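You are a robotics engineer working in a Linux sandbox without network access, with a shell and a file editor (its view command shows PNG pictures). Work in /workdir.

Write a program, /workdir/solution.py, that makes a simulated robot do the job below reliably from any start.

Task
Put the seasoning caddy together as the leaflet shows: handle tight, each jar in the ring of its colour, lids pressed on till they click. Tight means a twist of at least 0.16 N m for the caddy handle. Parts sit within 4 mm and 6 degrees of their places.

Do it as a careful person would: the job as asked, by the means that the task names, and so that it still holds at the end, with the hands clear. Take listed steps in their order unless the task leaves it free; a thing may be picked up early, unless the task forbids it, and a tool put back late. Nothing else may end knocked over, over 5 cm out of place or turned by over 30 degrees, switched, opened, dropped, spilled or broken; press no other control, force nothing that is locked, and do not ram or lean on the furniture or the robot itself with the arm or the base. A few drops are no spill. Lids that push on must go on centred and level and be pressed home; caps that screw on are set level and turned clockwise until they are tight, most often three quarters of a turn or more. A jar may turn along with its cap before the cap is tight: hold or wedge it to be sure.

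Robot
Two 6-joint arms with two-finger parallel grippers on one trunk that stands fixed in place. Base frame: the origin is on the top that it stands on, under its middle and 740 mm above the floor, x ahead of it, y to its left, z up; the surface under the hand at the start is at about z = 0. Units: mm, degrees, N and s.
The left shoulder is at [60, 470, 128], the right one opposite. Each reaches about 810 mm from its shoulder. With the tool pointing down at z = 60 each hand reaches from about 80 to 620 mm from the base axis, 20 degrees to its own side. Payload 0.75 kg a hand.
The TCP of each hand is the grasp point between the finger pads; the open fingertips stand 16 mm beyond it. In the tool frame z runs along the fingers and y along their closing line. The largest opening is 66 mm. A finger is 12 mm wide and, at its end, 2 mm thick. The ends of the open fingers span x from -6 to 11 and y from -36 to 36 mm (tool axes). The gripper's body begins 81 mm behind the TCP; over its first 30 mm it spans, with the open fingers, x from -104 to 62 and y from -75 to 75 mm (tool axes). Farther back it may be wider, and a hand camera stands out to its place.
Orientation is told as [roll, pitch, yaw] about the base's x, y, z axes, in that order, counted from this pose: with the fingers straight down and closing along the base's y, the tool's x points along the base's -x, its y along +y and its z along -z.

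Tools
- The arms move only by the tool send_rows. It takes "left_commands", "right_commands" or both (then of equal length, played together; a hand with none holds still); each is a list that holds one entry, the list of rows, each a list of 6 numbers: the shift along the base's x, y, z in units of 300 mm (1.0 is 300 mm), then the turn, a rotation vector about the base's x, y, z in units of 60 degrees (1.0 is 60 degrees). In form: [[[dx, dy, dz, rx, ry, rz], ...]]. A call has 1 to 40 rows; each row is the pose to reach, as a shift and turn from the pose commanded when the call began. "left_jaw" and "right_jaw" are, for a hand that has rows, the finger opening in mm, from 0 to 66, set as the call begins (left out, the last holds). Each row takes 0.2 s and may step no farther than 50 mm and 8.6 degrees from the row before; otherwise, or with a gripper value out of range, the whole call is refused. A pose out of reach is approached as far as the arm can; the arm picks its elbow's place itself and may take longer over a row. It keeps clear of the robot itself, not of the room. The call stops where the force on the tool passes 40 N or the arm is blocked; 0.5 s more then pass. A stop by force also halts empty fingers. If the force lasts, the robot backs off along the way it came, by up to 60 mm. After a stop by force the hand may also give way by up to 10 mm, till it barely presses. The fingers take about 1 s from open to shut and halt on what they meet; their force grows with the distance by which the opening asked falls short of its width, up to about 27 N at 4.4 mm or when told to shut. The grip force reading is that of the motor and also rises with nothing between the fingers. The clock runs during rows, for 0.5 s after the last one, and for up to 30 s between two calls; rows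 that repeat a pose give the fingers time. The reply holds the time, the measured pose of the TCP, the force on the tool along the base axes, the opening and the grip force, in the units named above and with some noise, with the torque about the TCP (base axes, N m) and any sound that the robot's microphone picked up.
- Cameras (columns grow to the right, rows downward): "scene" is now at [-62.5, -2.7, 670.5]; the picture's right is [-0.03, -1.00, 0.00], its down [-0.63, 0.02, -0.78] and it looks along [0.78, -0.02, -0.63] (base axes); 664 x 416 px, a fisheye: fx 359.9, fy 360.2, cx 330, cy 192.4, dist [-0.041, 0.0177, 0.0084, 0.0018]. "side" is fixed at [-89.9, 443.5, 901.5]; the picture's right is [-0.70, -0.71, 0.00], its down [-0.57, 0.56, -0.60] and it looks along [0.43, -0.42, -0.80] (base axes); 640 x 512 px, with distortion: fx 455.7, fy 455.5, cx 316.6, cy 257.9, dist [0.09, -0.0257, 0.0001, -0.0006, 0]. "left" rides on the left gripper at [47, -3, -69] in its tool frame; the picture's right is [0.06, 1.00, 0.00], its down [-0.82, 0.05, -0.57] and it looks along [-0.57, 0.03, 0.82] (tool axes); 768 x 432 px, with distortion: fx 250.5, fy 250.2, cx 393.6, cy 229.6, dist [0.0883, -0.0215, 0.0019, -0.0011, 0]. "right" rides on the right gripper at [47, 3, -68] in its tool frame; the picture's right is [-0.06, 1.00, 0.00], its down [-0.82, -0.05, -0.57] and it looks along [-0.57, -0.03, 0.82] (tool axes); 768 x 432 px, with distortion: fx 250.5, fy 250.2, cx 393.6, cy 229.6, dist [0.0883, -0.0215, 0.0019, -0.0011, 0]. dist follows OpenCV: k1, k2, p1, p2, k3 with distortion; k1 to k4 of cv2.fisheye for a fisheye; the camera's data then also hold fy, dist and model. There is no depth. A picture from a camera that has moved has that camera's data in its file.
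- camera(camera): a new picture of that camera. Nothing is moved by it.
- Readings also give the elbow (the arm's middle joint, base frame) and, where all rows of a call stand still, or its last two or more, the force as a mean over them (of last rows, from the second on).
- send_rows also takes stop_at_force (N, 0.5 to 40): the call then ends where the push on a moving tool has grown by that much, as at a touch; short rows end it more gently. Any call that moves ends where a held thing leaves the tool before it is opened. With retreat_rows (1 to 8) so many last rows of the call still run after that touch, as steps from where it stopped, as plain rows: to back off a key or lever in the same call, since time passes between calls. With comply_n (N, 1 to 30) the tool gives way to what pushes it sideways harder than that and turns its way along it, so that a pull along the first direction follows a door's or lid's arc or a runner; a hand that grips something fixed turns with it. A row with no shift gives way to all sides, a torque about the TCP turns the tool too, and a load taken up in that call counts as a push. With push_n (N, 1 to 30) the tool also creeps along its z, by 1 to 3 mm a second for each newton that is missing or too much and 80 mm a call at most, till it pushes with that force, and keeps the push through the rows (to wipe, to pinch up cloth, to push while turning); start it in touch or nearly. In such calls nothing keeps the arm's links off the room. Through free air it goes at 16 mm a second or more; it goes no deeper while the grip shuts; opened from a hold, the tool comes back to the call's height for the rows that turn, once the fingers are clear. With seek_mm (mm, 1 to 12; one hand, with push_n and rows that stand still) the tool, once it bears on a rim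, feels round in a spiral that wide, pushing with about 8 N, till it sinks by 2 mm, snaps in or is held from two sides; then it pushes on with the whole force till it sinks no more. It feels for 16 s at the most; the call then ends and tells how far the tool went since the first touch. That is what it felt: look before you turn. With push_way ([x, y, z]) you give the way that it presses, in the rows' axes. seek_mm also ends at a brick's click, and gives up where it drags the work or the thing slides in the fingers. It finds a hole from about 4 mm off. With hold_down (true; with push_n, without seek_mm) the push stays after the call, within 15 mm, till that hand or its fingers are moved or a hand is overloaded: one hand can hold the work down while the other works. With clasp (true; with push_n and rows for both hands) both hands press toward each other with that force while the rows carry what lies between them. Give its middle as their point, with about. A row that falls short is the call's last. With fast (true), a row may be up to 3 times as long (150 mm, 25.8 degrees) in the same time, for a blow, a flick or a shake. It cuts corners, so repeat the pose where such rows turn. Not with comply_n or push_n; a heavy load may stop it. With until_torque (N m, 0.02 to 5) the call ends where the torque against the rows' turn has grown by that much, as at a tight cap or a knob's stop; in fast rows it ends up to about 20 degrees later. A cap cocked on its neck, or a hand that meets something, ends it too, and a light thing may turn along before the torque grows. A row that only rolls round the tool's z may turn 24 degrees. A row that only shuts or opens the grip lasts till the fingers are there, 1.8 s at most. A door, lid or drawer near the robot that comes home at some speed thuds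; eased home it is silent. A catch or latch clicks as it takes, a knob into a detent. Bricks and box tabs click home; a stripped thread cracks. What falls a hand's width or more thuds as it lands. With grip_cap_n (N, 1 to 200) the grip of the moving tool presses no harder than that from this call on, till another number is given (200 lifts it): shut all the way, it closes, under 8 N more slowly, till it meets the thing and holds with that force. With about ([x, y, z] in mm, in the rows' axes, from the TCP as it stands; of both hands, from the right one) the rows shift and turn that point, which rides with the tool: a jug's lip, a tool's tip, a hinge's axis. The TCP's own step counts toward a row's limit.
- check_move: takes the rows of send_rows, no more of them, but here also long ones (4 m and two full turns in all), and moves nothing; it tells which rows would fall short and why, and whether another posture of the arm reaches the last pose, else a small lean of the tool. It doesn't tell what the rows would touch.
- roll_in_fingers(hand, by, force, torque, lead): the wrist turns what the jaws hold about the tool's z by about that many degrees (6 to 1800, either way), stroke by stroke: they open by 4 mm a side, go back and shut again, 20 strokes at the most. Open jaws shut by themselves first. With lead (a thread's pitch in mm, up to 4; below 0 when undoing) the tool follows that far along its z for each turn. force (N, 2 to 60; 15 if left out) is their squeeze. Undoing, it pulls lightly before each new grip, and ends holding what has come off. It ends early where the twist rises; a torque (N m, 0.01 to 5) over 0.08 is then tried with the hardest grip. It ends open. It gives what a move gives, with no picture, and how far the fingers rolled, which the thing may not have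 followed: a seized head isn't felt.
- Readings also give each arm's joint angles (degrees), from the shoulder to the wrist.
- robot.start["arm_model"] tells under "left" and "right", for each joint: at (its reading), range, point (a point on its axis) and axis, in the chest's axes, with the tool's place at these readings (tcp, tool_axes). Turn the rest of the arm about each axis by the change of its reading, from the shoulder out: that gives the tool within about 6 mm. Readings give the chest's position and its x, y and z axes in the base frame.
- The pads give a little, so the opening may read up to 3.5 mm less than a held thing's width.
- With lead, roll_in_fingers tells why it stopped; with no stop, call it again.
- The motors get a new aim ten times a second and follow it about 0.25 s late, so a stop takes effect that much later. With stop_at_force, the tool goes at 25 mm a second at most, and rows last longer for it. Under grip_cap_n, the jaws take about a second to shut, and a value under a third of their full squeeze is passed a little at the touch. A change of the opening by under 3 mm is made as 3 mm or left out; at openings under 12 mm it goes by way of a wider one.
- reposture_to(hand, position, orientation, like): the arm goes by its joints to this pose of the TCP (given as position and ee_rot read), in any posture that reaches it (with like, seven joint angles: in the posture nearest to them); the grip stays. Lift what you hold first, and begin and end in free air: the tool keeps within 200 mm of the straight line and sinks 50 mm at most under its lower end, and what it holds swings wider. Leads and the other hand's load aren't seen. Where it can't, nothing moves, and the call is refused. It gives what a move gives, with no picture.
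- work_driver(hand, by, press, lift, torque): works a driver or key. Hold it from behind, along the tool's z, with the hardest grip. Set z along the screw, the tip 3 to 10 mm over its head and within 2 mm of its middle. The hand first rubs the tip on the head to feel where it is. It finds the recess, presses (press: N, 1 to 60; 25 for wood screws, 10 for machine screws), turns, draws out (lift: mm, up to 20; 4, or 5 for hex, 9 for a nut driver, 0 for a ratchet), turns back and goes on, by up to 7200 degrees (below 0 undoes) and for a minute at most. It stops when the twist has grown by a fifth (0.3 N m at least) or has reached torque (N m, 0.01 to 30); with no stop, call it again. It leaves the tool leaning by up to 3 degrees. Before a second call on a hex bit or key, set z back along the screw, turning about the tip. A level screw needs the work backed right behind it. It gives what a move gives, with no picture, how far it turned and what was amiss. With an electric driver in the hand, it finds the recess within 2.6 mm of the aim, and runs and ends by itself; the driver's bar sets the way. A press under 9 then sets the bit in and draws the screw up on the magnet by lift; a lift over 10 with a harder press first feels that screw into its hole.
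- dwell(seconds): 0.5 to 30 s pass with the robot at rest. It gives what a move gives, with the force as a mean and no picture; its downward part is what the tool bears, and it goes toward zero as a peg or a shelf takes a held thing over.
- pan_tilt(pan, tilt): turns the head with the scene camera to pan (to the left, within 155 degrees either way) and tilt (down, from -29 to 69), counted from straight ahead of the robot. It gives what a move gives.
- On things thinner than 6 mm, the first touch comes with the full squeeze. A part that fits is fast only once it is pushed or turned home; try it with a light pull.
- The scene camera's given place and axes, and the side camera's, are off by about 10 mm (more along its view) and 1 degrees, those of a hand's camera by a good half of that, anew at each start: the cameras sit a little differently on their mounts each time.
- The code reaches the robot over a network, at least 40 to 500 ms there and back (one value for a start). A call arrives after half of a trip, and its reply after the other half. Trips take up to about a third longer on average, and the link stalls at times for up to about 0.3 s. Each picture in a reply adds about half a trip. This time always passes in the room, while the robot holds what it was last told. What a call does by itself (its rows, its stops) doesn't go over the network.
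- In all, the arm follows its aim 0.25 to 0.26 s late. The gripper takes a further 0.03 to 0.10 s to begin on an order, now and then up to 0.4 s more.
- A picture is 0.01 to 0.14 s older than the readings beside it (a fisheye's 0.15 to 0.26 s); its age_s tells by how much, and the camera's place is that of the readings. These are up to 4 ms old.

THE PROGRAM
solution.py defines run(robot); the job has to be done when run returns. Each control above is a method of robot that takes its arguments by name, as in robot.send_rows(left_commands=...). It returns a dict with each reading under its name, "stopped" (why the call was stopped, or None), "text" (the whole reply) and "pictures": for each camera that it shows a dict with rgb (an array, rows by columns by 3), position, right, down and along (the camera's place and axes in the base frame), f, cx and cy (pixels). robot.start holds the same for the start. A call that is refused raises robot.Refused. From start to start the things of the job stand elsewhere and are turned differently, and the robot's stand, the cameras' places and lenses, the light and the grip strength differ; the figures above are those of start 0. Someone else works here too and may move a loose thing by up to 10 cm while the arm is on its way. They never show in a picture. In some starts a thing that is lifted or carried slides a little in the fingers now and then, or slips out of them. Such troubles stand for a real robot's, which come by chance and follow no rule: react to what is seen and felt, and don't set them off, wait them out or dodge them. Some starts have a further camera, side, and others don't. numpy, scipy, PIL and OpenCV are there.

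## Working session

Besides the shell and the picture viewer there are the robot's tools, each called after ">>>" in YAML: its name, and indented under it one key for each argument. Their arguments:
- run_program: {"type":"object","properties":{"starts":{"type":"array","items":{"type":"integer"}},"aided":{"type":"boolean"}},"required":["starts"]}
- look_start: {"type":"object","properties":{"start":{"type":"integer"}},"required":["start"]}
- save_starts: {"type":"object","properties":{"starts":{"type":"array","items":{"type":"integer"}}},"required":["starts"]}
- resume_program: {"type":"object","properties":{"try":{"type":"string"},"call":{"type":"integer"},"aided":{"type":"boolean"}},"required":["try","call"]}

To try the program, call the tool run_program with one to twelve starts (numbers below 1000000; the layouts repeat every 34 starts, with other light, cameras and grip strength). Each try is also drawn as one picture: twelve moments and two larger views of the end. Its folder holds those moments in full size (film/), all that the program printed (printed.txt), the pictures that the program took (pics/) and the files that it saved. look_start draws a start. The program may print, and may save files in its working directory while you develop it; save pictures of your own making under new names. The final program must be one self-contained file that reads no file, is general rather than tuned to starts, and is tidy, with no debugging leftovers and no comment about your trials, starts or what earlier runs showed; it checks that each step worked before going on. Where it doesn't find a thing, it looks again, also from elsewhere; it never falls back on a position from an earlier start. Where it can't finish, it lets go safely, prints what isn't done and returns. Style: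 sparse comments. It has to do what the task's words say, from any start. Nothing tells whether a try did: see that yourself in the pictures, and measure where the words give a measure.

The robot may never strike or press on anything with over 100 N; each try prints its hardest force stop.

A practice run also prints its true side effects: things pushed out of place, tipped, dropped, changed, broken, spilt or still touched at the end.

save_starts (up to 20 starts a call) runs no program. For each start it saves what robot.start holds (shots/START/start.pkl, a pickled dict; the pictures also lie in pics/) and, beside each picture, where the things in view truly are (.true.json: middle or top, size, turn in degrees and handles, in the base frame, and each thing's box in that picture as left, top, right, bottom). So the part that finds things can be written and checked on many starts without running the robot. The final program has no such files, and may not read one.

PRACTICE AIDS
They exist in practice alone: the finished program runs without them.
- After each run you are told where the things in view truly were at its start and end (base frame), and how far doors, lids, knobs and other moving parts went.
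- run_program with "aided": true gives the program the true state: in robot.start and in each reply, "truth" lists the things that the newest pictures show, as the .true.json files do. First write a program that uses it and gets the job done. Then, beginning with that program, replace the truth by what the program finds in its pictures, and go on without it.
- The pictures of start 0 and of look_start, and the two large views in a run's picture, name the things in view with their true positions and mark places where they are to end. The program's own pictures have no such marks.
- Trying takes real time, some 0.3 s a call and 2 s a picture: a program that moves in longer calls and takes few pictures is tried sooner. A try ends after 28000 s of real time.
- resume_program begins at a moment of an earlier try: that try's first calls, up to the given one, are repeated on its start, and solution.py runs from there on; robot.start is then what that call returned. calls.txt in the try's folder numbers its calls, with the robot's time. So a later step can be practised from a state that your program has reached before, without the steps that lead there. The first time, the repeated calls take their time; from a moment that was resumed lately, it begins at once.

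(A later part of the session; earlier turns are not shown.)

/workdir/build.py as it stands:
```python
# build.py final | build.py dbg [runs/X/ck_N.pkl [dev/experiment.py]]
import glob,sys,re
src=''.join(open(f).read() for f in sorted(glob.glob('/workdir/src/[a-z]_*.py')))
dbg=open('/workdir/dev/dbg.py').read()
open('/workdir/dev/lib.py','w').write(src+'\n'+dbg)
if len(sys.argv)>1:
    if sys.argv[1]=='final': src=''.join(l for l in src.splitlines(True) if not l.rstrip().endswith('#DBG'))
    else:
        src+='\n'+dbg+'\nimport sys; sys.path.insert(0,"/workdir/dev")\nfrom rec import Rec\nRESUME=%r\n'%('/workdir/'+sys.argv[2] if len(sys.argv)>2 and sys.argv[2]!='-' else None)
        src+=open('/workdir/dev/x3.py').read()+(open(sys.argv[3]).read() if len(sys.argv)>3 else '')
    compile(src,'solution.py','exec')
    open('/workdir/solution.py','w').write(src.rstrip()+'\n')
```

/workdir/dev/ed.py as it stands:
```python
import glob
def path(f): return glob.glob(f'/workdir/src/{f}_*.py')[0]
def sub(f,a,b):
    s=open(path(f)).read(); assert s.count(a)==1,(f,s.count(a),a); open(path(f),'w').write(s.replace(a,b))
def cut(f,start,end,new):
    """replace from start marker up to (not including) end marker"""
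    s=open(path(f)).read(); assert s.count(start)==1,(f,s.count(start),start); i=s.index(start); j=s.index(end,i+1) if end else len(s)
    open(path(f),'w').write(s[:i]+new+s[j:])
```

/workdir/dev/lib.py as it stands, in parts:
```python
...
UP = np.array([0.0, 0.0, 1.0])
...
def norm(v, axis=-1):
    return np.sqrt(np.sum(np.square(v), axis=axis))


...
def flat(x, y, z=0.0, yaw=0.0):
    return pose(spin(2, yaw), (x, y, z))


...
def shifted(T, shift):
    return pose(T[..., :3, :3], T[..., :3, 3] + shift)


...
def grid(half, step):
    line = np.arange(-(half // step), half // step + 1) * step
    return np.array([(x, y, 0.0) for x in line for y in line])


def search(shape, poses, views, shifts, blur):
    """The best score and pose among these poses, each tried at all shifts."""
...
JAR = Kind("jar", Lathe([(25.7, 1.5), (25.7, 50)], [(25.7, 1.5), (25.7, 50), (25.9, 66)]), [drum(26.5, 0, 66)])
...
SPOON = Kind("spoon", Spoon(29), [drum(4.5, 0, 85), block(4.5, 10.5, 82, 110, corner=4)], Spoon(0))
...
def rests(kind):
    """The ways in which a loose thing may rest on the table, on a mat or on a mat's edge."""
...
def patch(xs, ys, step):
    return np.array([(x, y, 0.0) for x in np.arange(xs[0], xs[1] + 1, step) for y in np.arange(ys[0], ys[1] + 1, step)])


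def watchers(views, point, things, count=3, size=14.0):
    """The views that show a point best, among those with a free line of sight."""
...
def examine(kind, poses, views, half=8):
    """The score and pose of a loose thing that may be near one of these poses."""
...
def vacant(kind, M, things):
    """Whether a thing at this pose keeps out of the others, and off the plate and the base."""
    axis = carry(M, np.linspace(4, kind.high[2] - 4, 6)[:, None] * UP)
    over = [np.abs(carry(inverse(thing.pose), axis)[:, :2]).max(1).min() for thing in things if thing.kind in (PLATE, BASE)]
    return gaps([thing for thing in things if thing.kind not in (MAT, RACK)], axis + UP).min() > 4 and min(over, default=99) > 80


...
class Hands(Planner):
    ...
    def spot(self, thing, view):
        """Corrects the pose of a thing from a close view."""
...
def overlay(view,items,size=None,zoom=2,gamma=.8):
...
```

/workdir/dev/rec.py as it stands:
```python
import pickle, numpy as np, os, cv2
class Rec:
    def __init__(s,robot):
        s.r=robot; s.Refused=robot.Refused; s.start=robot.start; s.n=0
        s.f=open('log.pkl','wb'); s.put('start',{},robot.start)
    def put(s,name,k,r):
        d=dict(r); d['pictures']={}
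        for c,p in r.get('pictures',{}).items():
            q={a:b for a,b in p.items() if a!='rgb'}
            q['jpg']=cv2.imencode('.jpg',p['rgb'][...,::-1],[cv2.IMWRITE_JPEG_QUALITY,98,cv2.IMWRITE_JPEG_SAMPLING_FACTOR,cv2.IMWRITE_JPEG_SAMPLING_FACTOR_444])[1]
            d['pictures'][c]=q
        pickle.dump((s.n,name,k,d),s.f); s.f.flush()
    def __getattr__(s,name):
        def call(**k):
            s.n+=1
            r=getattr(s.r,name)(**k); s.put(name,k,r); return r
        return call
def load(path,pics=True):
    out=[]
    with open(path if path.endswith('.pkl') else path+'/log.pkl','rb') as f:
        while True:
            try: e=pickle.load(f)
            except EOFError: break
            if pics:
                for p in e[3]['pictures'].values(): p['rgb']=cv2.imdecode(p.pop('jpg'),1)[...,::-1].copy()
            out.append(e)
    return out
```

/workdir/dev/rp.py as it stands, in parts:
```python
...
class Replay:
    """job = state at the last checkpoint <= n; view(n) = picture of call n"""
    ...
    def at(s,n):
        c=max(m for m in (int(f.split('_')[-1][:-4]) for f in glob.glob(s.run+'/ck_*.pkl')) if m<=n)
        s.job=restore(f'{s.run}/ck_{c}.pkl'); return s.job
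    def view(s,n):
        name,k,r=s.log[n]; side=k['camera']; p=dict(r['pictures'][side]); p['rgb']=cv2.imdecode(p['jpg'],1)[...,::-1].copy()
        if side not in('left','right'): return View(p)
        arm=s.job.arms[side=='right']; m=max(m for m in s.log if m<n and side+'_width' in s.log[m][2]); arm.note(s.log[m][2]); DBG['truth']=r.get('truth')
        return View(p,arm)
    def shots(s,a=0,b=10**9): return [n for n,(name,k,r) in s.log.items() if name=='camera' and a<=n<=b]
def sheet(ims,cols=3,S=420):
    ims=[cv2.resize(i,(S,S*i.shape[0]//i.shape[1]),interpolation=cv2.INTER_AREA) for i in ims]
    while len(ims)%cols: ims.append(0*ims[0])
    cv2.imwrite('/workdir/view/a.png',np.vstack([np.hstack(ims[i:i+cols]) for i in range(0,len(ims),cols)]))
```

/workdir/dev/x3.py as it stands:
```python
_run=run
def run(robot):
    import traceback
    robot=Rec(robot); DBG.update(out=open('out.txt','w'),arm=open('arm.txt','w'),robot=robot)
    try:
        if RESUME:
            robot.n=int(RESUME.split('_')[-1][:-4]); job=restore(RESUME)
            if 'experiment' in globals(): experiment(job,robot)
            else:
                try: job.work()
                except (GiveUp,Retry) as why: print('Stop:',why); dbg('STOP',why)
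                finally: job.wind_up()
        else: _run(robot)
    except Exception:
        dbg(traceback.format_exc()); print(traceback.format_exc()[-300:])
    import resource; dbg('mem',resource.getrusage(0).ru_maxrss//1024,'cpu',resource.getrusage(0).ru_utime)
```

>>> run_program:
  starts: [5,12,0,1,8,3]
  aided: true

```text
start 5: the program ran to its end; ended at 1169 s after 699 calls; force stops 0; side effects: none; picture: runs/024_start5/film.png
truly, at the start (base frame, mm): caddy base middle [300.0, -130.0, 31.0], turned -90.0 degrees; brass spacer middle [167.0, 232.0, 13.0], turned -54.0 degrees; brass spacer middle [440.0, 229.0, 23.0], turned -114.0 degrees; brass spacer middle [515.0, 274.0, 13.0], turned -156.0 degrees; brass spacer middle [331.0, 305.0, 13.0], turned 80.0 degrees; jar holder plate middle [325.0, 110.0, 23.0], turned -90.0 degrees; chilli flake jar middle [446.0, -231.0, 38.0], turned -152.0 degrees; seasoning spoon middle [420.0, -310.0, 65.0], turned -90.0 degrees; sugar jar middle [288.0, -382.0, 43.0], turned 77.0 degrees; seasoning spoon middle [420.0, -380.0, 65.0], turned -90.0 degrees; peanut jar middle [340.0, -456.0, 43.0], turned -90.0 degrees; seasoning spoon middle [420.0, -450.0, 65.0], turned -90.0 degrees; green chilli jar middle [268.0, -603.0, 33.0], turned 141.0 degrees; seasoning spoon middle [420.0, -520.0, 65.0], turned -90.0 degrees; caddy handle middle [492.0, 149.0, 12.0], turned 141.0 degrees; jar lid middle [251.0, -463.0, 23.0], turned 5.0 degrees
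truly, at the end (base frame, mm): caddy base middle [300.0, -127.0, 31.0], turned -90.0 degrees; brass spacer middle [380.0, -207.0, 31.0], turned -131.0 degrees; brass spacer middle [380.0, -47.0, 31.0], turned -144.0 degrees; brass spacer middle [220.0, -208.0, 31.0], turned 105.0 degrees; brass spacer middle [220.0, -47.0, 31.0], turned 35.0 degrees; jar holder plate middle [300.0, -127.0, 37.0], turned -90.0 degrees; chilli flake jar middle [259.0, -84.0, 51.0], turned -128.0 degrees; seasoning spoon middle [373.0, -126.0, 73.0], turned 89.0 degrees; sugar jar middle [257.0, -168.0, 51.0], turned 108.0 degrees; seasoning spoon middle [300.0, -201.0, 73.0], turned 1.0 degrees; peanut jar middle [343.0, -83.0, 51.0], turned -59.0 degrees; seasoning spoon middle [300.0, -52.0, 73.0], turned -178.0 degrees; green chilli jar middle [340.0, -167.0, 51.0], turned -99.0 degrees; seasoning spoon middle [225.0, -127.0, 73.0], turned -90.0 degrees; caddy handle middle [300.0, -127.0, 97.0], turned 99.0 degrees; jar lid middle [343.0, -83.0, 91.0], turned 48.0 degrees

start 12: the program ran to its end; ended at 2068 s after 1603 calls; force stops 3, the hardest at 63 N; side effects: none; picture: runs/024_start12/film.png
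truly, at the start (base frame, mm): caddy base middle [298.0, -43.0, 31.0], turned -89.0 degrees; brass spacer middle [183.0, 380.0, 13.0], turned -114.0 degrees; brass spacer middle [151.0, 189.0, 13.0], turned -55.0 degrees; brass spacer middle [499.0, 281.0, 13.0], turned 17.0 degrees; brass spacer middle [201.0, 186.0, 13.0], turned 144.0 degrees; jar holder plate middle [337.0, 202.0, 23.0], turned -89.0 degrees; chilli flake jar middle [518.0, -318.0, 33.0], turned 146.0 degrees; seasoning spoon middle [420.0, -210.0, 65.0], turned -90.0 degrees; sugar jar middle [340.0, -274.0, 43.0], turned -90.0 degrees; seasoning spoon middle [420.0, -280.0, 65.0], turned -90.0 degrees; peanut jar middle [367.0, -354.0, 43.0], turned 114.0 degrees; seasoning spoon middle [420.0, -350.0, 65.0], turned -90.0 degrees; green chilli jar middle [329.0, -527.0, 33.0], turned -128.0 degrees; seasoning spoon middle [420.0, -420.0, 65.0], turned -90.0 degrees; caddy handle middle [499.0, 390.0, 12.0], turned -12.0 degrees; jar lid middle [241.0, -378.0, 23.0], turned 13.0 degrees
truly, at the end (base frame, mm): caddy base middle [292.0, -47.0, 31.0], turned -94.0 degrees; brass spacer middle [367.0, -132.0, 31.0], turned -120.0 degrees; brass spacer middle [207.0, -122.0, 31.0], turned 9.0 degrees; brass spacer middle [376.0, 28.0, 31.0], turned 155.0 degrees; jar holder plate middle [292.0, -48.0, 37.0], turned -94.0 degrees; chilli flake jar middle [253.0, -2.0, 51.0], turned -24.0 degrees; seasoning spoon middle [420.0, -210.0, 65.0], turned -90.0 degrees; sugar jar middle [246.0, -86.0, 51.0], turned -72.0 degrees; seasoning spoon middle [420.0, -280.0, 65.0], turned -90.0 degrees; peanut jar middle [336.0, -9.0, 51.0], turned 158.0 degrees; seasoning spoon middle [420.0, -350.0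, 65.0], turned -90.0 degrees; green chilli jar middle [329.0, -527.0, 33.0], turned -128.0 degrees; seasoning spoon middle [420.0, -420.0, 65.0], turned -90.0 degrees; caddy handle middle [292.0, -47.0, 97.0], turned 48.0 degrees; jar lid middle [241.0, -378.0, 23.0], turned 13.0 degrees; jar lid middle [193.0, -292.0, 21.0], turned -111.0 degrees
Can't go on: the hand was stopped: stopped in row 6 (left hand): the force on the tool passed its limit at 53 N (the readings are from after the stop); the commanded pose is now the measured one
Not done: 4 x lid
Not done: 4 x spoon

start 0: the program ran to its end; ended at 329 s after 176 calls; force stops 0; side effects: none; picture: runs/024_start0/film.png
truly, at the start (base frame, mm): caddy base middle [329.0, -18.0, 31.0], turned -103.0 degrees; brass spacer middle [136.0, 352.0, 13.0], turned -115.0 degrees; brass spacer middle [497.0, 208.0, 8.0], turned -92.0 degrees; brass spacer middle [501.0, 424.0, 8.0], turned -59.0 degrees; brass spacer middle [450.0, 368.0, 23.0], turned 4.0 degrees; jar holder plate middle [352.0, 246.0, 23.0], turned -93.0 degrees; chilli flake jar middle [340.0, -192.0, 43.0], turned -90.0 degrees; seasoning spoon middle [420.0, -210.0, 65.0], turned -90.0 degrees; sugar jar middle [327.0, -273.0, 43.0], turned 36.0 degrees; seasoning spoon middle [420.0, -280.0, 65.0], turned -90.0 degrees; peanut jar middle [340.0, -356.0, 43.0], turned -90.0 degrees; seasoning spoon middle [420.0, -350.0, 65.0], turned -90.0 degrees; green chilli jar middle [504.0, -393.0, 33.0], turned 79.0 degrees; seasoning spoon middle [420.0, -420.0, 65.0], turned -90.0 degrees; caddy handle middle [554.0, 398.0, 12.0], turned 71.0 degrees; jar lid middle [149.0, -112.0, 13.0], turned 25.0 degrees
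truly, at the end (base frame, mm): caddy base middle [328.0, -17.0, 31.0], turned -103.0 degrees; brass spacer middle [424.0, 43.0, 31.0], turned -52.0 degrees; brass spacer middle [269.0, 78.0, 31.0], turned -117.0 degrees; brass spacer middle [501.0, 424.0, 8.0], turned -59.0 degrees; brass spacer middle [389.0, -113.0, 31.0], turned -79.0 degrees; jar holder plate middle [352.0, 246.0, 23.0], turned -93.0 degrees; chilli flake jar middle [340.0, -192.0, 43.0], turned -90.0 degrees; seasoning spoon middle [420.0, -210.0, 65.0], turned -90.0 degrees; sugar jar middle [327.0, -273.0, 43.0], turned 36.0 degrees; seasoning spoon middle [420.0, -280.0, 65.0], turned -90.0 degrees; peanut jar middle [340.0, -356.0, 43.0], turned -90.0 degrees; seasoning spoon middle [420.0, -350.0, 65.0], turned -90.0 degrees; green chilli jar middle [504.0, -393.0, 33.0], turned 79.0 degrees; seasoning spoon middle [420.0, -420.0, 65.0], turned -90.0 degrees; caddy handle middle [554.0, 398.0, 12.0], turned 71.0 degrees; jar lid middle [149.0, -112.0, 13.0], turned 25.0 degrees
Can't go on: no hold on the spacer gets it to its place
Not done: 1 x spacer
Not done: 1 x plate
Not done: 1 x handle
Not done: 4 x jar
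Not done: 4 x lid
Not done: 4 x spoon
Not done: the handle isn't tight

start 1: the program ran to its end; ended at 2279 s after 1530 calls; force stops 0; side effects: none; picture: runs/024_start1/film.png
truly, at the start (base frame, mm): caddy base middle [313.0, -115.0, 31.0], turned -94.0 degrees; brass spacer middle [181.0, 233.0, 8.0], turned 100.0 degrees; brass spacer middle [449.0, 300.0, 23.0], turned -169.0 degrees; brass spacer middle [217.0, 38.0, 23.0], turned 118.0 degrees; brass spacer middle [514.0, 283.0, 13.0], turned -101.0 degrees; jar holder plate middle [367.0, 122.0, 23.0], turned 14.0 degrees; chilli flake jar middle [164.0, -43.0, 33.0], turned -175.0 degrees; seasoning spoon middle [420.0, -310.0, 65.0], turned -90.0 degrees; sugar jar middle [340.0, -374.0, 43.0], turned -90.0 degrees; seasoning spoon middle [420.0, -380.0, 65.0], turned -90.0 degrees; peanut jar middle [340.0, -456.0, 43.0], turned -90.0 degrees; seasoning spoon middle [420.0, -450.0, 65.0], turned -90.0 degrees; green chilli jar middle [202.0, -618.0, 33.0], turned 20.0 degrees; seasoning spoon middle [420.0, -520.0, 65.0], turned -90.0 degrees; caddy handle middle [149.0, 317.0, 12.0], turned 49.0 degrees; jar lid middle [315.0, -294.0, 23.0], turned 144.0 degrees
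truly, at the end (base frame, mm): caddy base middle [309.0, -115.0, 31.0], turned -97.0 degrees; brass spacer middle [239.0, -27.0, 31.0], turned 86.0 degrees; brass spacer middle [220.0, -186.0, 31.0], turned -177.0 degrees; brass spacer middle [378.0, -204.0, 31.0], turned 87.0 degrees; brass spacer middle [398.0, -46.0, 31.0], turned -139.0 degrees; jar holder plate middle [309.0, -117.0, 37.0], turned -97.0 degrees; chilli flake jar middle [169.0, -34.0, 33.0], turned -178.0 degrees; seasoning spoon middle [423.0, -310.0, 65.0], turned -90.0 degrees; sugar jar middle [263.0, -154.0, 51.0], turned -117.0 degrees; seasoning spoon middle [423.0, -380.0, 65.0], turned -90.0 degrees; peanut jar middle [356.0, -79.0, 51.0], turned -37.0 degrees; seasoning spoon middle [422.0, -450.0, 65.0], turned -90.0 degrees; green chilli jar middle [202.0, -618.0, 33.0], turned 20.0 degrees; seasoning spoon middle [422.0, -520.0, 65.0], turned -90.0 degrees; caddy handle middle [309.0, -115.0, 97.0], turned 66.0 degrees; jar lid middle [122.0, -77.0, 13.0], turned -169.0 degrees
Can't go on: the plate is not to be seen
Not done: 4 x lid
Not done: 4 x spoon

start 8: the program ran to its end; ended at 1868 s after 1295 calls; force stops 0; side effects: none; picture: runs/024_start8/film.png
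truly, at the start (base frame, mm): caddy base middle [287.0, 76.0, 31.0], turned -94.0 degrees; brass spacer middle [189.0, 428.0, 23.0], turned 170.0 degrees; brass spacer middle [493.0, 376.0, 13.0], turned 133.0 degrees; brass spacer middle [463.0, 260.0, 13.0], turned 10.0 degrees; brass spacer middle [200.0, 529.0, 8.0], turned 176.0 degrees; jar holder plate middle [301.0, 320.0, 23.0], turned -94.0 degrees; chilli flake jar middle [477.0, -233.0, 33.0], turned -94.0 degrees; seasoning spoon middle [420.0, -110.0, 65.0], turned -90.0 degrees; sugar jar middle [340.0, -174.0, 43.0], turned -90.0 degrees; seasoning spoon middle [420.0, -180.0, 65.0], turned -90.0 degrees; peanut jar middle [340.0, -256.0, 43.0], turned -90.0 degrees; seasoning spoon middle [420.0, -250.0, 65.0], turned -90.0 degrees; green chilli jar middle [296.0, -419.0, 33.0], turned -41.0 degrees; seasoning spoon middle [420.0, -320.0, 65.0], turned -90.0 degrees; caddy handle middle [378.0, 501.0, 19.0], turned 156.0 degrees; jar lid middle [451.0, 14.0, 13.0], turned -160.0 degrees
truly, at the end (base frame, mm): caddy base middle [289.0, 75.0, 31.0], turned -94.0 degrees; brass spacer middle [214.0, 159.0, 31.0], turned 122.0 degrees; brass spacer middle [363.0, -10.0, 31.0], turned 85.0 degrees; brass spacer middle [373.0, 149.0, 31.0], turned -9.0 degrees; brass spacer middle [205.0, 0.0, 31.0], turned 129.0 degrees; jar holder plate middle [288.0, 74.0, 37.0], turned -94.0 degrees; chilli flake jar middle [249.0, 118.0, 51.0], turned -24.0 degrees; seasoning spoon middle [420.0, -110.0, 65.0], turned -90.0 degrees; sugar jar middle [242.0, 34.0, 51.0], turned -66.0 degrees; seasoning spoon middle [420.0, -180.0, 65.0], turned -90.0 degrees; peanut jar middle [333.0, 113.0, 51.0], turned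 26.0 degrees; seasoning spoon middle [420.0, -250.0, 65.0], turned -90.0 degrees; green chilli jar middle [296.0, -419.0, 33.0], turned -41.0 degrees; seasoning spoon middle [420.0, -320.0, 65.0], turned -90.0 degrees; caddy handle middle [289.0, 75.0, 97.0], turned 67.0 degrees; jar lid middle [125.0, 88.0, 13.0], turned 69.0 degrees
Can't go on: no hold on the lid gets it to its place
Not done: 4 x lid
Not done: 4 x spoon

start 3: the program ran to its end; ended at 2022 s after 1452 calls; force stops 0; side effects: none; picture: runs/024_start3/film.png
truly, at the start (base frame, mm): caddy base middle [299.0, 25.0, 31.0], turned -85.0 degrees; brass spacer middle [230.0, 410.0, 23.0], turned 90.0 degrees; brass spacer middle [495.0, 301.0, 13.0], turned -51.0 degrees; brass spacer middle [371.0, 456.0, 13.0], turned 1.0 degrees; brass spacer middle [508.0, 380.0, 13.0], turned 49.0 degrees; jar holder plate middle [279.0, 268.0, 23.0], turned 110.0 degrees; chilli flake jar middle [297.0, -131.0, 43.0], turned 12.0 degrees; seasoning spoon middle [420.0, -160.0, 65.0], turned -90.0 degrees; sugar jar middle [320.0, -215.0, 43.0], turned 115.0 degrees; seasoning spoon middle [420.0, -230.0, 65.0], turned -90.0 degrees; peanut jar middle [283.0, -313.0, 43.0], turned 175.0 degrees; seasoning spoon middle [420.0, -300.0, 65.0], turned -90.0 degrees; green chilli jar middle [373.0, -324.0, 43.0], turned -84.0 degrees; seasoning spoon middle [420.0, -370.0, 65.0], turned -90.0 degrees; caddy handle middle [459.0, 322.0, 19.0], turned -6.0 degrees; jar lid middle [192.0, -136.0, 21.0], turned -60.0 degrees
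truly, at the end (base frame, mm): caddy base middle [300.0, 26.0, 31.0], turned -85.0 degrees; brass spacer middle [386.0, -47.0, 31.0], turned 34.0 degrees; brass spacer middle [213.0, 99.0, 31.0], turned -92.0 degrees; brass spacer middle [228.0, -61.0, 31.0], turned -72.0 degrees; brass spacer middle [373.0, 113.0, 31.0], turned 3.0 degrees; jar holder plate middle [300.0, 26.0, 37.0], turned -85.0 degrees; chilli flake jar middle [254.0, 64.0, 51.0], turned -12.0 degrees; seasoning spoon middle [374.0, 32.0, 73.0], turned 96.0 degrees; sugar jar middle [261.0, -18.0, 51.0], turned 44.0 degrees; seasoning spoon middle [358.0, -315.0, 29.0], turned 110.0 degrees; peanut jar middle [339.0, 71.0, 51.0], turned 169.0 degrees; seasoning spoon middle [227.0, 19.0, 73.0], turned -84.0 degrees; green chilli jar middle [345.0, -12.0, 51.0], turned -79.0 degrees; seasoning spoon middle [307.0, -47.0, 73.0], turned 5.0 degrees; caddy handle middle [300.0, 26.0, 97.0], turned -21.0 degrees; jar lid middle [339.0, 71.0, 91.0], turned -160.0 degrees
Can't go on: the hand was stopped: stopped in row 3 (right hand): the held thing left the tool; the commanded pose is now the measured one
The right hand: the spoon has slipped out of the fingers
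Not done: 1 x spoon
```

View /workdir/runs/024_start5/film.png

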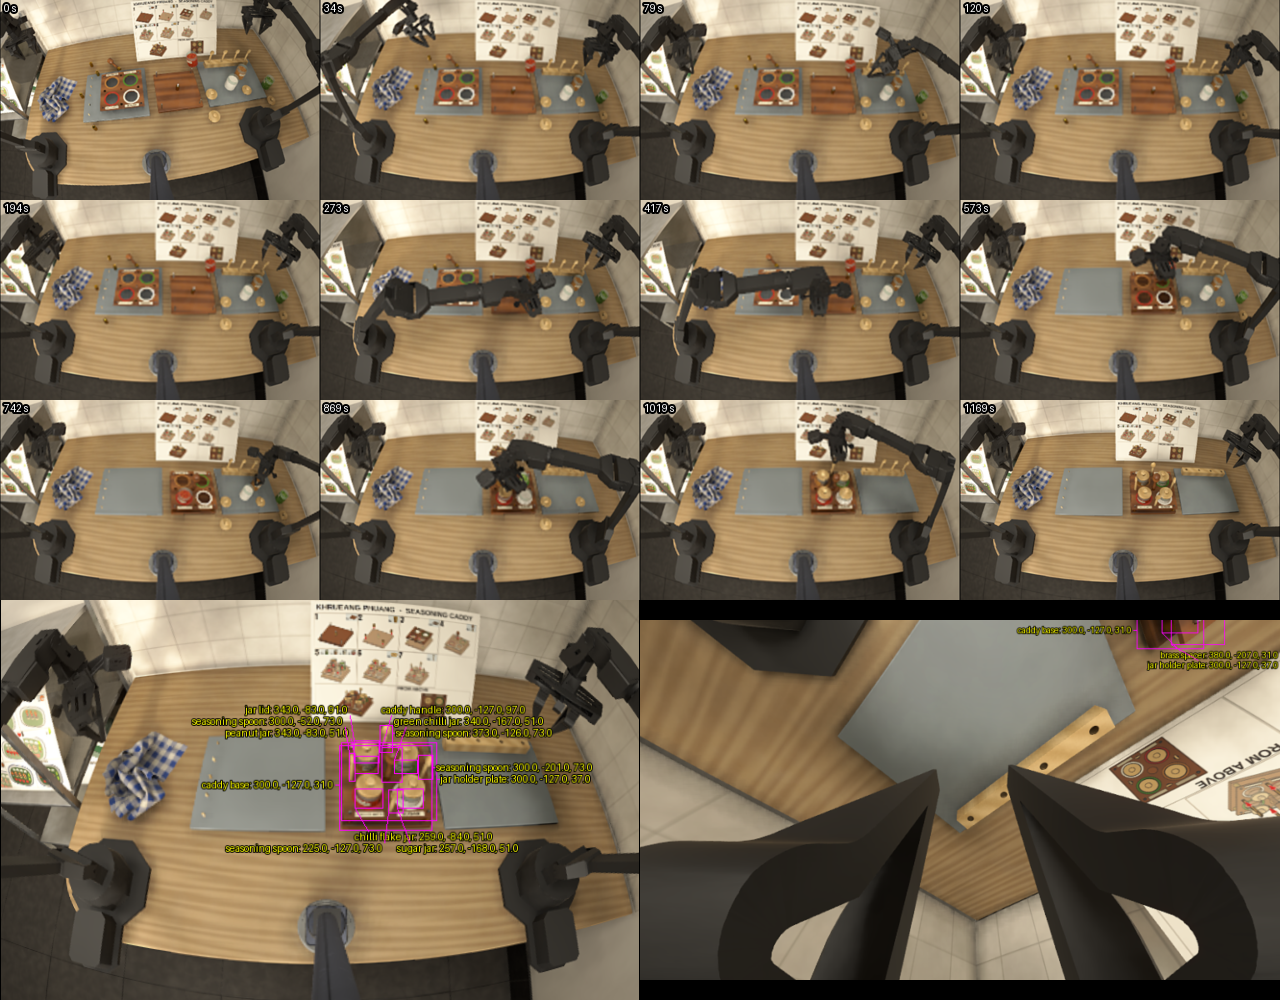

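```bash
cd /workdir && cat > dev/b.sh <<'EOF'
#!/bin/bash
# b.sh run [from [to]]: brief log: plans, retries, number of probes
awk -v a=${2:-0} -v b=${3:-99999} '($1+0>=a && $1+0<=b) || $1 !~ /^[0-9]/' runs/$1/out.txt | sed 's/\.0\b//g; s/  */ /g' | awk '
/ plan /{ if(l) print l, "probes", p; l=$0; gsub(/ hold| cost|plan /,"",l); p=0; next}
/ probe /{p++; next}
/RETRY|STOP|Error|find_large| twist /{ if(l) print l, "probes", p; l=""; p=0; print "   " $0}
END{ if(l) print l, "probes", p}' | cut -c1-${W:-130}
EOF
chmod +x dev/b.sh; dev/b.sh 024_start5; echo; dev/b.sh 024_start12
```

```text
74 spacer [171 230 13.2] 0.00 right 17 8.65 0.00 0.00 to [380 -215 17.9] 0.00 True probes 2
104 spacer [520 268 13.2] 0.01 left 17 7.68 0.00 0.00 to [218 -214 18.6] 0.00 True probes 5
163 spacer [445 224 23] 0.01 left 6 1.12 0.00 0.00 to [380 -52.8 18.3] 0.00 True probes 1
189 spacer [336 301 13.4] 0.00 left 4 0.00 0.00 0.00 to [221 -52.4 17.7] 0.00 True probes 0
   191 RETRY the spacer is not where it was thought to be
199 spacer [375 312 12.6] 0.01 left 4 0.00 0.00 0.00 to [221 -52.4 17.7] 0.00 True probes 1
224 plate [328 106 22.8] 0.00 right 3 0.39 0.00 0.00 to [300 -133 49.4] 0.00 True probes 1
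250 handle [495 143 11.8] 86.22 left 5 10.82 0.03 3.52 to [300 -133 53.5] 0.00 True probes 1
   385 twist 5 -108.30 0.09 0.18 [1 -1.1 14.4]
389 jar [445 -237 38.5] 12.50 right 3 0.20 0.02 0.00 to [258 -89 18.1] 0.00 True probes 1
413 jar [337 -461 42.9] 0.03 right 4 0.00 0.00 0.00 to [342 -89.2 17.6] 0.00 True probes 1
436 jar [286 -386 42.9] 0.02 right 4 0.00 0.00 0.00 to [258 -173 18] 0.00 True probes 1
461 jar [266 -603 32.7] 0.00 right 4 0.00 0.00 0.00 to [342 -173 17.6] 0.00 True probes 1
484 lid [173 -596 13.3] 0.00 right 4 0.00 0.00 0.00 to [260 -89.6 81.5] 0.00 True probes 1
508 lid [154 -264 13.7] 0.02 right 4 0.00 0.00 0.00 to [341 -174 81.8] 0.00 True probes 1
529 lid [247 -466 23.7] 0.02 right 4 0.00 0.00 0.00 to [343 -88.4 81.2] 0.00 True probes 1
555 lid [253 -279 23.8] 0.03 right 4 0.00 0.00 0.00 to [257 -172 81.4] 0.00 True probes 1
576 spoon [418 -316 65.2] 0.27 right 4 0.00 0.00 0.00 to [374 -131 17.7] 0.00 True probes 2
609 spoon [416 -525 64.9] 1.79 right 13 0.01 0.01 0.00 to [226 -130 18] 0.00 True probes 1
632 spoon [417 -384 64.2] 1.88 right 13 0.01 0.01 0.00 to [300 -205 17.7] 0.00 True probes 1
658 spoon [418 -456 65.1] 1.38 right 13 0.01 0.01 0.00 to [301 -55.5 17.1] 0.00 True probes 3

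73 spacer [155 188 12.9] 0.00 right 8 4.56 0.00 0.00 to [379 -126 18.2] 0.00 True probes 1
100 spacer [504 276 13.5] 0.01 left 6 1.13 0.00 0.00 to [219 -126 18.4] 0.00 True probes 1
127 spacer [206 185 13.1] 0.01 left 4 0.00 0.00 0.00 to [379 34.6 18.5] 0.00 True probes 1
151 spacer [189 379 13.5] 0.01 left 4 0.00 0.00 0.00 to [219 34.6 17.8] 0.00 True probes 1
174 plate [342 199 23.1] 0.00 left 49 0.00 0.00 0.00 to [300 -45.5 50.6] 0.00 True probes 1
198 handle [506 386 12.3] 84.75 left 6 9.01 0.01 3.52 to [299 -45.4 54.4] 0.00 True probes 1
   328 twist 5 -108.69 0.08 0.28 [0.2 -0.8 14.4]
369 jar [366 -358 42.6] 0.02 right 4 0.00 0.00 0.00 to [342 -3.8 17.6] 0.00 True probes 1
394 jar [340 -277 42.7] 0.02 right 4 0.00 0.00 0.00 to [258 -88 17.7] 0.00 True probes 1
416 jar [517 -323 33] 0.02 right 4 0.00 0.00 0.00 to [258 -3.7 18.1] 0.00 True probes 1
441 jar [345 -95.1 50.1] 0.00 right 4 0.00 0.00 0.00 to [342 -88.1 17.7] 0.00 True probes 0
   449 RETRY the fingers missed the jar
459 lid [414 -501 15.4] 0.01 right 4 0.00 0.00 0.00 to [338 -88.2 78.6] 0.01 True probes 16
   859 RETRY the lid doesn't go into its place
   877 find_large plate 0.73 [-1.3 -0.9 0 0 0 -0.6]
877 lid [140 -70.2 14.2] 0.00 right 4 0.00 0.00 0.00 to [329 -95.3 79.2] 0.00 True probes 11
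   1163 RETRY the hand was stopped: stopped in row 3 (right hand): the held thing left the tool; the commanded pose is now the mea
   1165 RETRY the lid has slipped out of the fingers
1247 lid [240 -471 22.7] 0.01 right 4 0.00 0.00 0.00 to [329 -96 78.9] 0.00 True probes 12
   1548 RETRY the caddy is not where it was
   1565 find_large plate 0.46 [0.2 0 0 0 0 0.2]
1565 lid [126 -73.5 13.7] 0.00 right 4 0.00 0.00 0.00 to [326 -119 79.1] 0.00 True probes 0
   1576 RETRY the caddy is not where it was
   1593 find_large plate 0.32 [-0.3 -46.2 0 0 0 1.9]
1593 lid [323 738 17.8] 30.40 left 2 0.99 0.01 0.00 to [274 342 81.9] 0.00 True probes 0
   1595 RETRY the hand was stopped: stopped in row 21 (left hand): the force on the tool passed its limit at 47 N (the readings ar
1597 lid [323 738 17.8] 30.40 left 2 0.99 0.01 0.00 to [274 342 81.9] 0.00 True probes 0
   1598 RETRY the hand was stopped: stopped in row 5 (left hand): the force on the tool passed its limit at 63 N (the readings are
1600 lid [323 738 17.8] 30.40 left 2 0.99 0.01 0.00 to [274 342 81.9] 0.00 True probes 0
   1601 RETRY the hand was stopped: stopped in row 6 (left hand): the force on the tool passed its limit at 53 N (the readings are
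```

```bash
cd /workdir && for s in 0 1 8 3; do echo "== $s"; W=115 dev/b.sh 024_start$s; done
```

```text
== 0
74 spacer [444 370 23.5] 0.01 left 8 4.54 0.00 0.00 to [385 -113 18] 0.00 True probes 1
95 spacer [129 352 13.4] 0.00 left 3 0.28 0.14 0.00 to [418 44.4 18] 0.00 True probes 1
118 spacer [491 210 7.8] 89.57 left 9 22.26 0.00 0.00 to [187 90 8] 90.00 False probes 1
136 spacer [200 90.6 7.9] 90.28 left 15 10.25 0.00 0.00 to [263 78 18] 0.00 True probes 1
   160 RETRY no hold on the spacer gets it to its place
   162 RETRY no hold on the spacer gets it to its place
   164 RETRY no hold on the spacer gets it to its place
   166 RETRY no hold on the spacer gets it to its place
   168 RETRY no hold on the spacer gets it to its place
   170 RETRY no hold on the spacer gets it to its place
   172 RETRY no hold on the spacer gets it to its place
   174 RETRY no hold on the spacer gets it to its place
== 1
73 spacer [218 36.9 23.1] 0.00 right 4 0.00 0.00 0.00 to [387 -203 18.1] 0.00 True probes 1
100 spacer [452 297 22.6] 0.01 left 8 5.16 0.00 0.00 to [228 -190 17.9] 0.00 True probes 1
127 spacer [517 280 12.3] 0.00 left 6 1.12 0.00 0.00 to [399 -43 18.2] 0.00 True probes 1
150 spacer [183 232 7.3] 92.90 left 18 9.58 0.02 0.00 to [240 -31.2 17.9] 0.00 True probes 1
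173 plate [370 120 22.7] 0.00 left 38 1.12 0.00 0.00 to [314 -117 49.9] 0.00 True probes 1
196 handle [152 317 12.2] 85.00 left 9 9.06 0.02 3.52 to [313 -117 53.5] 0.00 True probes 1
   327 twist 5 -108.46 0.08 0.16 [1.6 -2.7 11.4]
   328 RETRY the hand was stopped: stopped in row 3 (right hand): the held thing left the tool; the commanded pose 
   350 twist 0 -108.47 0.08 0.24 [0.2 0.3 4.1]
391 jar [339 -376 43.4] 0.01 right 4 0.00 0.00 0.00 to [266 -153 17.9] 0.00 True probes 1
415 jar [339 -458 43.1] 0.01 right 4 0.00 0.00 0.00 to [357 -77.9 17.7] 0.00 True probes 1
437 jar [354 -163 48.8] 0.00 right 4 0.00 0.00 0.00 to [349 -162 17.9] 0.00 True probes 0
   444 RETRY the fingers missed the jar
452 jar [271 -64.9 50.8] 0.00 right 4 0.00 0.00 0.00 to [274 -69.8 17.9] 0.00 True probes 0
   458 RETRY the fingers missed the jar
505 lid [201 -375 24.2] 0.01 right 4 0.00 0.00 0.00 to [350 -161 79.4] 0.00 True probes 16
   905 RETRY the lid doesn't go into its place
   921 find_large plate 0.69 [-1 -1.2 0 0 0 -0.6]
921 lid [248 -330 24.8] 0.00 right 4 0.00 0.00 0.00 to [348 -164 79.5] 0.01 True probes 16
   1320 RETRY the lid doesn't go into its place
   1337 find_large plate 0.72 [-0.5 -0.3 0 0 0 -0.2]
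1337 lid [149 -122 14.3] 0.00 right 4 0.00 0.00 0.00 to [348 -165 79.5] 0.46 True probes 4
   1443 RETRY the caddy is not where it was
   1455 RETRY the lid is not where it was thought to be
1463 lid [314 -296 23.5] 0.02 right 4 0.00 0.00 0.00 to [352 -166 78.7] 0.91 True probes 0
   1472 RETRY the caddy is not where it was
   1489 find_large plate 0.47 [-9.5 -0.6 0 0 0 0.3]
1489 lid [140 -166 14.2] 0.00 right 4 0.01 0.00 0.01 to [233 -64.4 77] 2.04 True probes 0
   1498 RETRY the caddy is not where it was
   1518 find_large plate 0.26 [-55.2 4.8 0 0 0 5.4]
   1518 RETRY the plate is not to be seen
   1528 find_large plate 0.24 [-53.3 -1 0 0 0 3.2]
   1528 RETRY the plate is not to be seen
== 8
65 spacer [496 376 12.8] 0.01 left 4 0.03 0.00 0.00 to [362 -9.6 18.2] 0.00 True probes 1
89 spacer [465 260 12.9] 0.01 left 4 0.00 0.00 0.00 to [374 150 18.4] 0.00 True probes 1
113 spacer [193 429 23.1] 0.01 left 3 0.28 0.14 0.00 to [214 163 18.2] 0.00 True probes 1
136 spacer [204 531 7.9] 88.16 left 18 9.72 0.58 0.00 to [202 3.5 18.4] 0.00 True probes 1
161 plate [304 321 22.8] 0.00 left 4 0.00 0.00 0.00 to [288 77.3 50.3] 0.00 True probes 0
   165 RETRY the plate is not where it was thought to be
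   173 find_large plate 0.75 [-26.7 55.8 0 0 0 1]
173 plate [277 376 22.8] 0.00 left 49 0.00 0.00 0.00 to [288 76.9 49.9] 0.00 True probes 1
198 handle [381 502 18.7] 77.59 left 8 7.53 0.02 3.52 to [288 77 54.4] 0.00 True probes 0
   204 RETRY the fingers missed the handle
212 handle [381 502 18.7] 77.12 left 8 7.44 0.02 3.52 to [288 77 54.4] 0.00 True probes 0
   218 RETRY the fingers missed the handle
226 handle [380 502 19.3] 76.89 left 8 7.40 0.01 3.52 to [288 77 54.4] 0.00 True probes 0
   232 RETRY the fingers missed the handle
240 handle [380 502 19.2] 76.98 left 8 7.41 0.01 3.52 to [288 77 54.4] 0.00 True probes 0
   246 RETRY the fingers missed the handle
254 handle [380 502 19.4] 76.82 left 8 7.38 0.01 3.52 to [288 77 54.4] 0.00 True probes 0
   260 RETRY the fingers missed the handle
268 handle [381 502 19.2] 76.69 left 8 7.35 0.01 3.52 to [288 77 54.4] 0.00 True probes 0
   275 RETRY the fingers missed the handle
283 handle [380 504 18.6] 78.02 left 7 7.62 0.02 3.52 to [288 77 54.4] 0.00 True probes 4
   325 RETRY the handle is not where it was thought to be
   443 twist 5 -108.69 0.10 0.14 [-1.8 -1.4 14.3]
   445 RETRY the hand was stopped: stopped in row 3 (left hand): the held thing left the tool; the commanded pose i
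   466 twist 0 -109.31 0.08 0.37 [-1 -0.8 3.2]
507 jar [339 -256 43] 0.03 right 4 12.00 0.00 0.00 to [125 0 0] 0.00 False probes 1
522 jar [476 -233 33.3] 0.00 right 0 4.90 0.00 0.00 to [251 120 17.9] 0.00 True probes 0
   531 RETRY no free way for the hand
540 jar [256 -123 43.3] 0.00 left 1 2.53 0.00 0.00 to [251 120 17.9] 0.00 True probes 2
571 jar [340 -173 43.1] 0.02 right 4 0.00 0.00 0.00 to [244 36.1 18.1] 0.00 True probes 1
597 jar [124 0.5 33.3] 0.00 left 4 0.00 0.00 0.00 to [334 113 17.9] 0.00 True probes 1
622 jar [328 23 50.9] 0.00 left 4 0.00 0.00 0.00 to [327 29.3 18] 0.00 True probes 0
   630 RETRY the fingers missed the jar
639 lid [452 14.3 13.4] 0.03 left 3 0.68 0.54 0.00 to [249 124 81.4] 0.00 True probes 16
   820 RETRY the lid doesn't go into its place
   834 find_large plate 0.74 [0.2 -0.2 0 0 0 0]
834 lid [349 241 23.7] 0.00 left 4 0.00 0.00 0.00 to [326 28 80.3] 0.03 True probes 16
   1242 RETRY the lid doesn't go into its place
   1259 find_large plate 0.45 [-4.4 -5.3 0 0 0 3.9]
1259 lid [136 89.9 14.4] 0.00 left 4 0.00 0.00 0.00 to [340 45.2 80.7] 1.02 True probes 0
   1269 RETRY the caddy is not where it was
   1285 find_large plate 0.32 [-33.9 -1.5 0 0 0 -2.1]
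   1285 RETRY no hold on the lid gets it to its place
   1287 RETRY no hold on the lid gets it to its place
   1289 RETRY no hold on the lid gets it to its place
   1291 RETRY no hold on the lid gets it to its place
   1293 RETRY no hold on the lid gets it to its place
== 3
74 spacer [234 408 23.7] 0.01 left 6 1.13 0.00 0.00 to [386 -52 18.3] 0.00 True probes 2
104 spacer [512 376 13.4] 0.00 left 4 0.00 0.00 0.00 to [374 108 18.4] 0.00 True probes 1
126 spacer [499 297 12.9] 0.00 left 4 0.00 0.00 0.00 to [215 95.2 18.5] 0.00 True probes 1
150 spacer [375 453 13.2] 0.01 left 4 0.00 0.00 0.00 to [227 -64 18.4] 0.00 True probes 1
173 plate [282 265 23.1] 0.00 left 4 0.00 0.00 0.00 to [301 22.1 50.4] 0.00 True probes 1
198 handle [463 317 19.3] 76.77 left 5 8.40 0.01 3.52 to [301 21.7 53.7] 0.00 True probes 0
   205 RETRY the hand was stopped: stopped in row 5 (left hand): the held thing left the tool; the commanded pose i
   207 RETRY the handle has slipped out of the fingers
215 handle [485 310 17.7] 78.61 left 5 8.65 0.03 3.52 to [301 21.7 53.7] 0.00 True probes 1
   346 twist 5 -108.69 0.10 0.29 [-0.8 -1 8.2]
350 jar [283 -316 39.1] 16.74 right 2 0.57 0.01 0.00 to [340 68.1 17.8] 0.00 True probes 4
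   392 RETRY a pose is out of reach
401 jar [297 -134 43.6] 0.01 right 3 0.28 0.00 0.00 to [256 61.1 18.2] 0.00 True probes 1
425 jar [372 -328 43.8] 0.01 right 4 0.00 0.00 0.00 to [347 -15.8 18.3] 0.00 True probes 1
448 jar [320 -218 43.1] 0.01 right 4 0.00 0.00 0.00 to [263 -22.4 18] 0.00 True probes 1
470 jar [155 -73.7 33.1] 0.00 left 4 0.00 0.00 0.00 to [340 67.9 17.7] 0.00 True probes 1
493 lid [193 -138 21.4] 26.40 right 6 1.31 0.03 0.00 to [341 69.3 80.8] 0.00 True probes 1
521 lid [285 -463 13.5] 0.01 right 3 0.28 0.00 0.00 to [256 60.1 81.6] 0.01 True probes 1
546 lid [506 -298 13] 0.01 right 4 0.00 0.00 0.00 to [263 -21.8 82] 0.01 True probes 1
568 lid [191 -333 21.1] 26.57 right 6 0.90 0.03 0.00 to [347 -15.2 81.3] 0.02 True probes 0
   569 RETRY the hand was stopped: stopped in row 12 (right hand): the arm was blocked (upper arm on something outs
571 lid [191 -333 21.1] 26.57 right 6 0.90 0.03 0.00 to [347 -15.2 81.3] 0.02 True probes 0
   580 RETRY the hand was stopped: stopped in row 3 (right hand): the arm was blocked (upper arm on something outsi
588 lid [290 -149 23.8] 0.00 right 4 0.00 0.00 0.00 to [347 -15.2 81.3] 0.02 True probes 1
612 spoon [419 -303 65.2] 0.99 right 13 12.00 0.00 0.00 to [228 17.2 18] 0.05 False probes 1
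635 spoon [420 -163 64.9] 0.94 right 11 13.07 0.00 0.00 to [376 28.6 18] 0.09 False probes 1
660 spoon [417 -375 65.3] 1.15 right 4 14.81 0.01 0.00 to [308 -50.9 18.3] 0.18 False probes 1
683 spoon [418 -234 65.5] 1.12 right 4 112.02 0.02 0.00 to [418 -374 10] 0.00 False probes 1
705 spoon [416 -373 65] 0.71 right 4 112.00 0.00 0.00 to [418 -374 10] 0.00 False probes 2
731 spoon [415 -374 65] 1.32 right 4 112.01 0.01 0.00 to [418 -374 10] 0.00 False probes 2
758 spoon [416 -373 65] 1.67 right 4 112.02 0.02 0.00 to [418 -374 10] 0.00 False probes 2
787 spoon [414 -373 65] 0.20 right 4 112.00 0.00 0.00 to [418 -374 10] 0.00 False probes 4
   825 RETRY the spoon is not where it was thought to be
833 spoon [413 -376 63.6] 1.10 right 4 112.01 0.01 0.00 to [418 -374 10] 0.00 False probes 16
   934 RETRY the spoon doesn't go into its place
   1019 RETRY the spoon doesn't go into its place
   1101 RETRY the spoon doesn't go into its place
   1182 RETRY the spoon doesn't go into its place
   1270 RETRY the spoon doesn't go into its place
   1357 RETRY the spoon doesn't go into its place
   1448 RETRY the hand was stopped: stopped in row 3 (right hand): the held thing left the tool; the commanded pose
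```

```bash
cd /workdir
for s in 12 1 8; do echo == $s; grep "found\|seated" runs/024_start$s/out.txt | awk '$1<75' | grep -v spacer | sed 's/\.0\b//g; s/ None//' | cut -d' ' -f3- | grep -v spoon | tr '\n' ';'; echo; done; sed -n 1,30p dev/truth.py
```

```text
== 12
jar white 0.79 [340 -277 42.7] 0.02;lid 0.77 [192 -293 21.4] 27.05;handle 0.75 [506 386 12.3] 84.75;lid 0.75 [239 -380 23.3] 0.03;lid 0.73 [240 -471 22.7] 0.01;jar orange 0.64 [366 -358 42.6] 0.02;lid 0.55 [414 -501 15.4] 0.01;
== 1
lid 0.81 [314 -296 23.5] 0.02;lid 0.79 [201 -375 24.2] 0.01;jar white 0.78 [339 -376 43.4] 0.01;lid 0.75 [365 -534 23.8] 0.02;handle 0.67 [152 317 12.2] 85.00;jar orange 0.61 [339 -458 43.1] 0.01;lid 0.51 [467 -471 17.7] 15.26;
== 8
jar white 0.79 [340 -173 43.1] 0.02;lid 0.78 [452 14.3 13.4] 0.03;jar red 0.76 [476 -233 33.3] 0.00;handle 0.76 [381 502 18.7] 77.59;lid 0.72 [194 -180 21.3] 29.11;jar orange 0.71 [339 -256 43] 0.03;lid 0.66 [166 -361 13.2] 0.02;lid 0.62 [450 -384 20.7] 23.46;
import json,glob,numpy as np
def truth(s):
    T={}
    for f in sorted(glob.glob(f'/workdir/shots/{s}/pics/*.true.json')):
        for t in json.load(open(f))['things']: T[t['name'],tuple(t['centre'])]=t
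    out={}
    for (n,c),t in T.items(): out.setdefault(n,[]).append(t)
    return out
if __name__=='__main__':
  f=lambda t,y=False:'%d,%d'%tuple(t['centre'][:2])+('/%d'%t['yaw'] if y else '')+('t%d'%t['tilt'] if t['tilt'] else '')
  for s in range(34):
    T=truth(s); sp=T.get('seasoning spoon',[])
    print(s,'B',f(T['caddy base'][0],1),'P',f(T['jar holder plate'][0],1),'R',f(max(sp,key=lambda t:t['centre'][1]),1),'H',*[f(t) for t in T.get('caddy handle',[])],'S',*[f(t).replace('t90','L') for t in T['brass spacer']],'J',*[f(t) for n in T if n.endswith(' jar') for t in T[n]],'L',*[f(t) for t in T.get('jar lid',[])])
```

```bash
cd /workdir && python3 build.py && cat > dev/t61.py <<'EOF'
from rp import *
ims=[]
for s,pts in ((12,[(329,-527),(518,-318)]),(1,[(202,-618),(164,-43)]),(8,[(296,-419)])):
    R=Replay(f'024_start{s}',80); job=R.job
    n0=min(int(f.split('_')[-1][:-4]) for f in glob.glob(R.run+'/ck_*.pkl')); job=R.at(n0)
    V=[R.view(n) for n in R.shots(0,n0) if R.log[n][1]['camera']!='scene']
    fixed=[t for t in job.things if t.kind not in job.LOOSE or t.kind is SPOON]
    for p in pts:
        p=np.array([*p,0.]); best=watchers(V,p+45*UP,fixed,4)
        sc,M=examine(JAR,shifted(rests(JAR),p),best) if best else (0,flat(*p))
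        spots=patch((90,620),(-760,760),44); sp=spots[norm(spots-p).argmin()]; b=watchers(V,sp+15*UP+JAR.middle,fixed)
        t=search(JAR.shape,[flat(*sp[:2],5)],b,grid(24,4),2.5) if b else None
        print(s,p,len(best),round(sc,2),M[:3,3].round(),vacant(JAR,M,fixed),len(b),t and (round(t[0],2),t[1][:3,3]))
        for v in (best+best+best)[:3]: ims.append(overlay(v,[(JAR.shape,M)],'auto'))
    near = [(spot, watchers(V, spot + 15 * UP + JAR.middle, fixed)) for spot in patch((90,620),(-760,760), 44)]
    tries = [search(JAR.shape, [flat(*spot[:2], 5)], best, grid(24, 4), 2.5) for spot, best in near if best]
    print([(round(float(a),2),*M[:2,3].astype(int).tolist()) for a,M in sorted(tries,key=lambda t:-t[0]) if vacant(JAR,M,fixed)][:24])
sheet(ims,5,250)
EOF
python3 dev/t61.py
```

```text
12 [ 329. -527.    0.] 4 0.51 [ 328. -532.   -2.] False 3 (np.float64(0.41), array([ 326., -528.,    5.]))
12 [ 518. -318.    0.] 2 0.57 [ 518. -323.   -1.] True 2 (np.float64(0.45), array([ 518., -320.,    5.]))
[(0.63, 338, -276), (0.49, 370, -360), (0.45, 518, -320), (0.41, 326, -528), (0.4, 334, -276), (0.36, 374, -360), (0.35, 330, -528), (0.28, 374, 520), (0.28, 426, -508), (0.27, 330, 492), (0.24, 374, 520), (0.23, 330, -520), (0.23, 510, -324), (0.22, 330, -520), (0.22, 522, -272), (0.21, 190, -300), (0.21, 418, 536), (0.21, 418, -308), (0.21, 190, -300), (0.21, 418, 460), (0.21, 422, -508), (0.2, 434, 412), (0.2, 198, -292), (0.2, 478, -200)]
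1 [ 202. -618.    0.] 4 0.51 [ 199. -620.   -1.] False 3 (np.float64(0.38), array([ 202., -616.,    5.]))
1 [164. -43.   0.] 4 0.68 [164. -45.  -1.] True 3 (np.float64(0.51), array([166., -44.,   5.]))
[(0.65, 338, -376), (0.52, 338, -460), (0.51, 166, -44), (0.46, 334, -376), (0.41, 202, -620), (0.38, 202, -616), (0.35, 334, -456), (0.34, 202, -376), (0.3, 166, -36), (0.28, 338, -384), (0.28, 386, -552), (0.27, 158, -44), (0.27, 198, -380), (0.25, 466, -472), (0.25, 250, 436), (0.24, 286, 336), (0.24, 202, -344), (0.24, 358, -536), (0.23, 202, -384), (0.23, 334, -608), (0.23, 510, 276), (0.23, 358, 544), (0.23, 322, 388), (0.23, 346, -280)]
8 [ 296. -419.    0.] 0 0 [ 296. -419.    0.] True 0 None
[(0.63, 338, -176), (0.6, 478, -232), (0.59, 338, -256), (0.58, 338, -256), (0.51, 334, -256), (0.47, 454, -388), (0.46, 454, -388), (0.43, 334, -172), (0.43, 334, -256), (0.43, 342, -168), (0.31, 334, -168), (0.26, 450, 16), (0.23, 418, -212), (0.22, 566, -180), (0.21, 294, 536), (0.21, 418, -296), (0.21, 278, -348), (0.2, 414, -292), (0.2, 154, 364), (0.2, 374, 540), (0.2, 290, 536), (0.2, 414, -296), (0.2, 242, 452), (0.2, 154, 364)]
```

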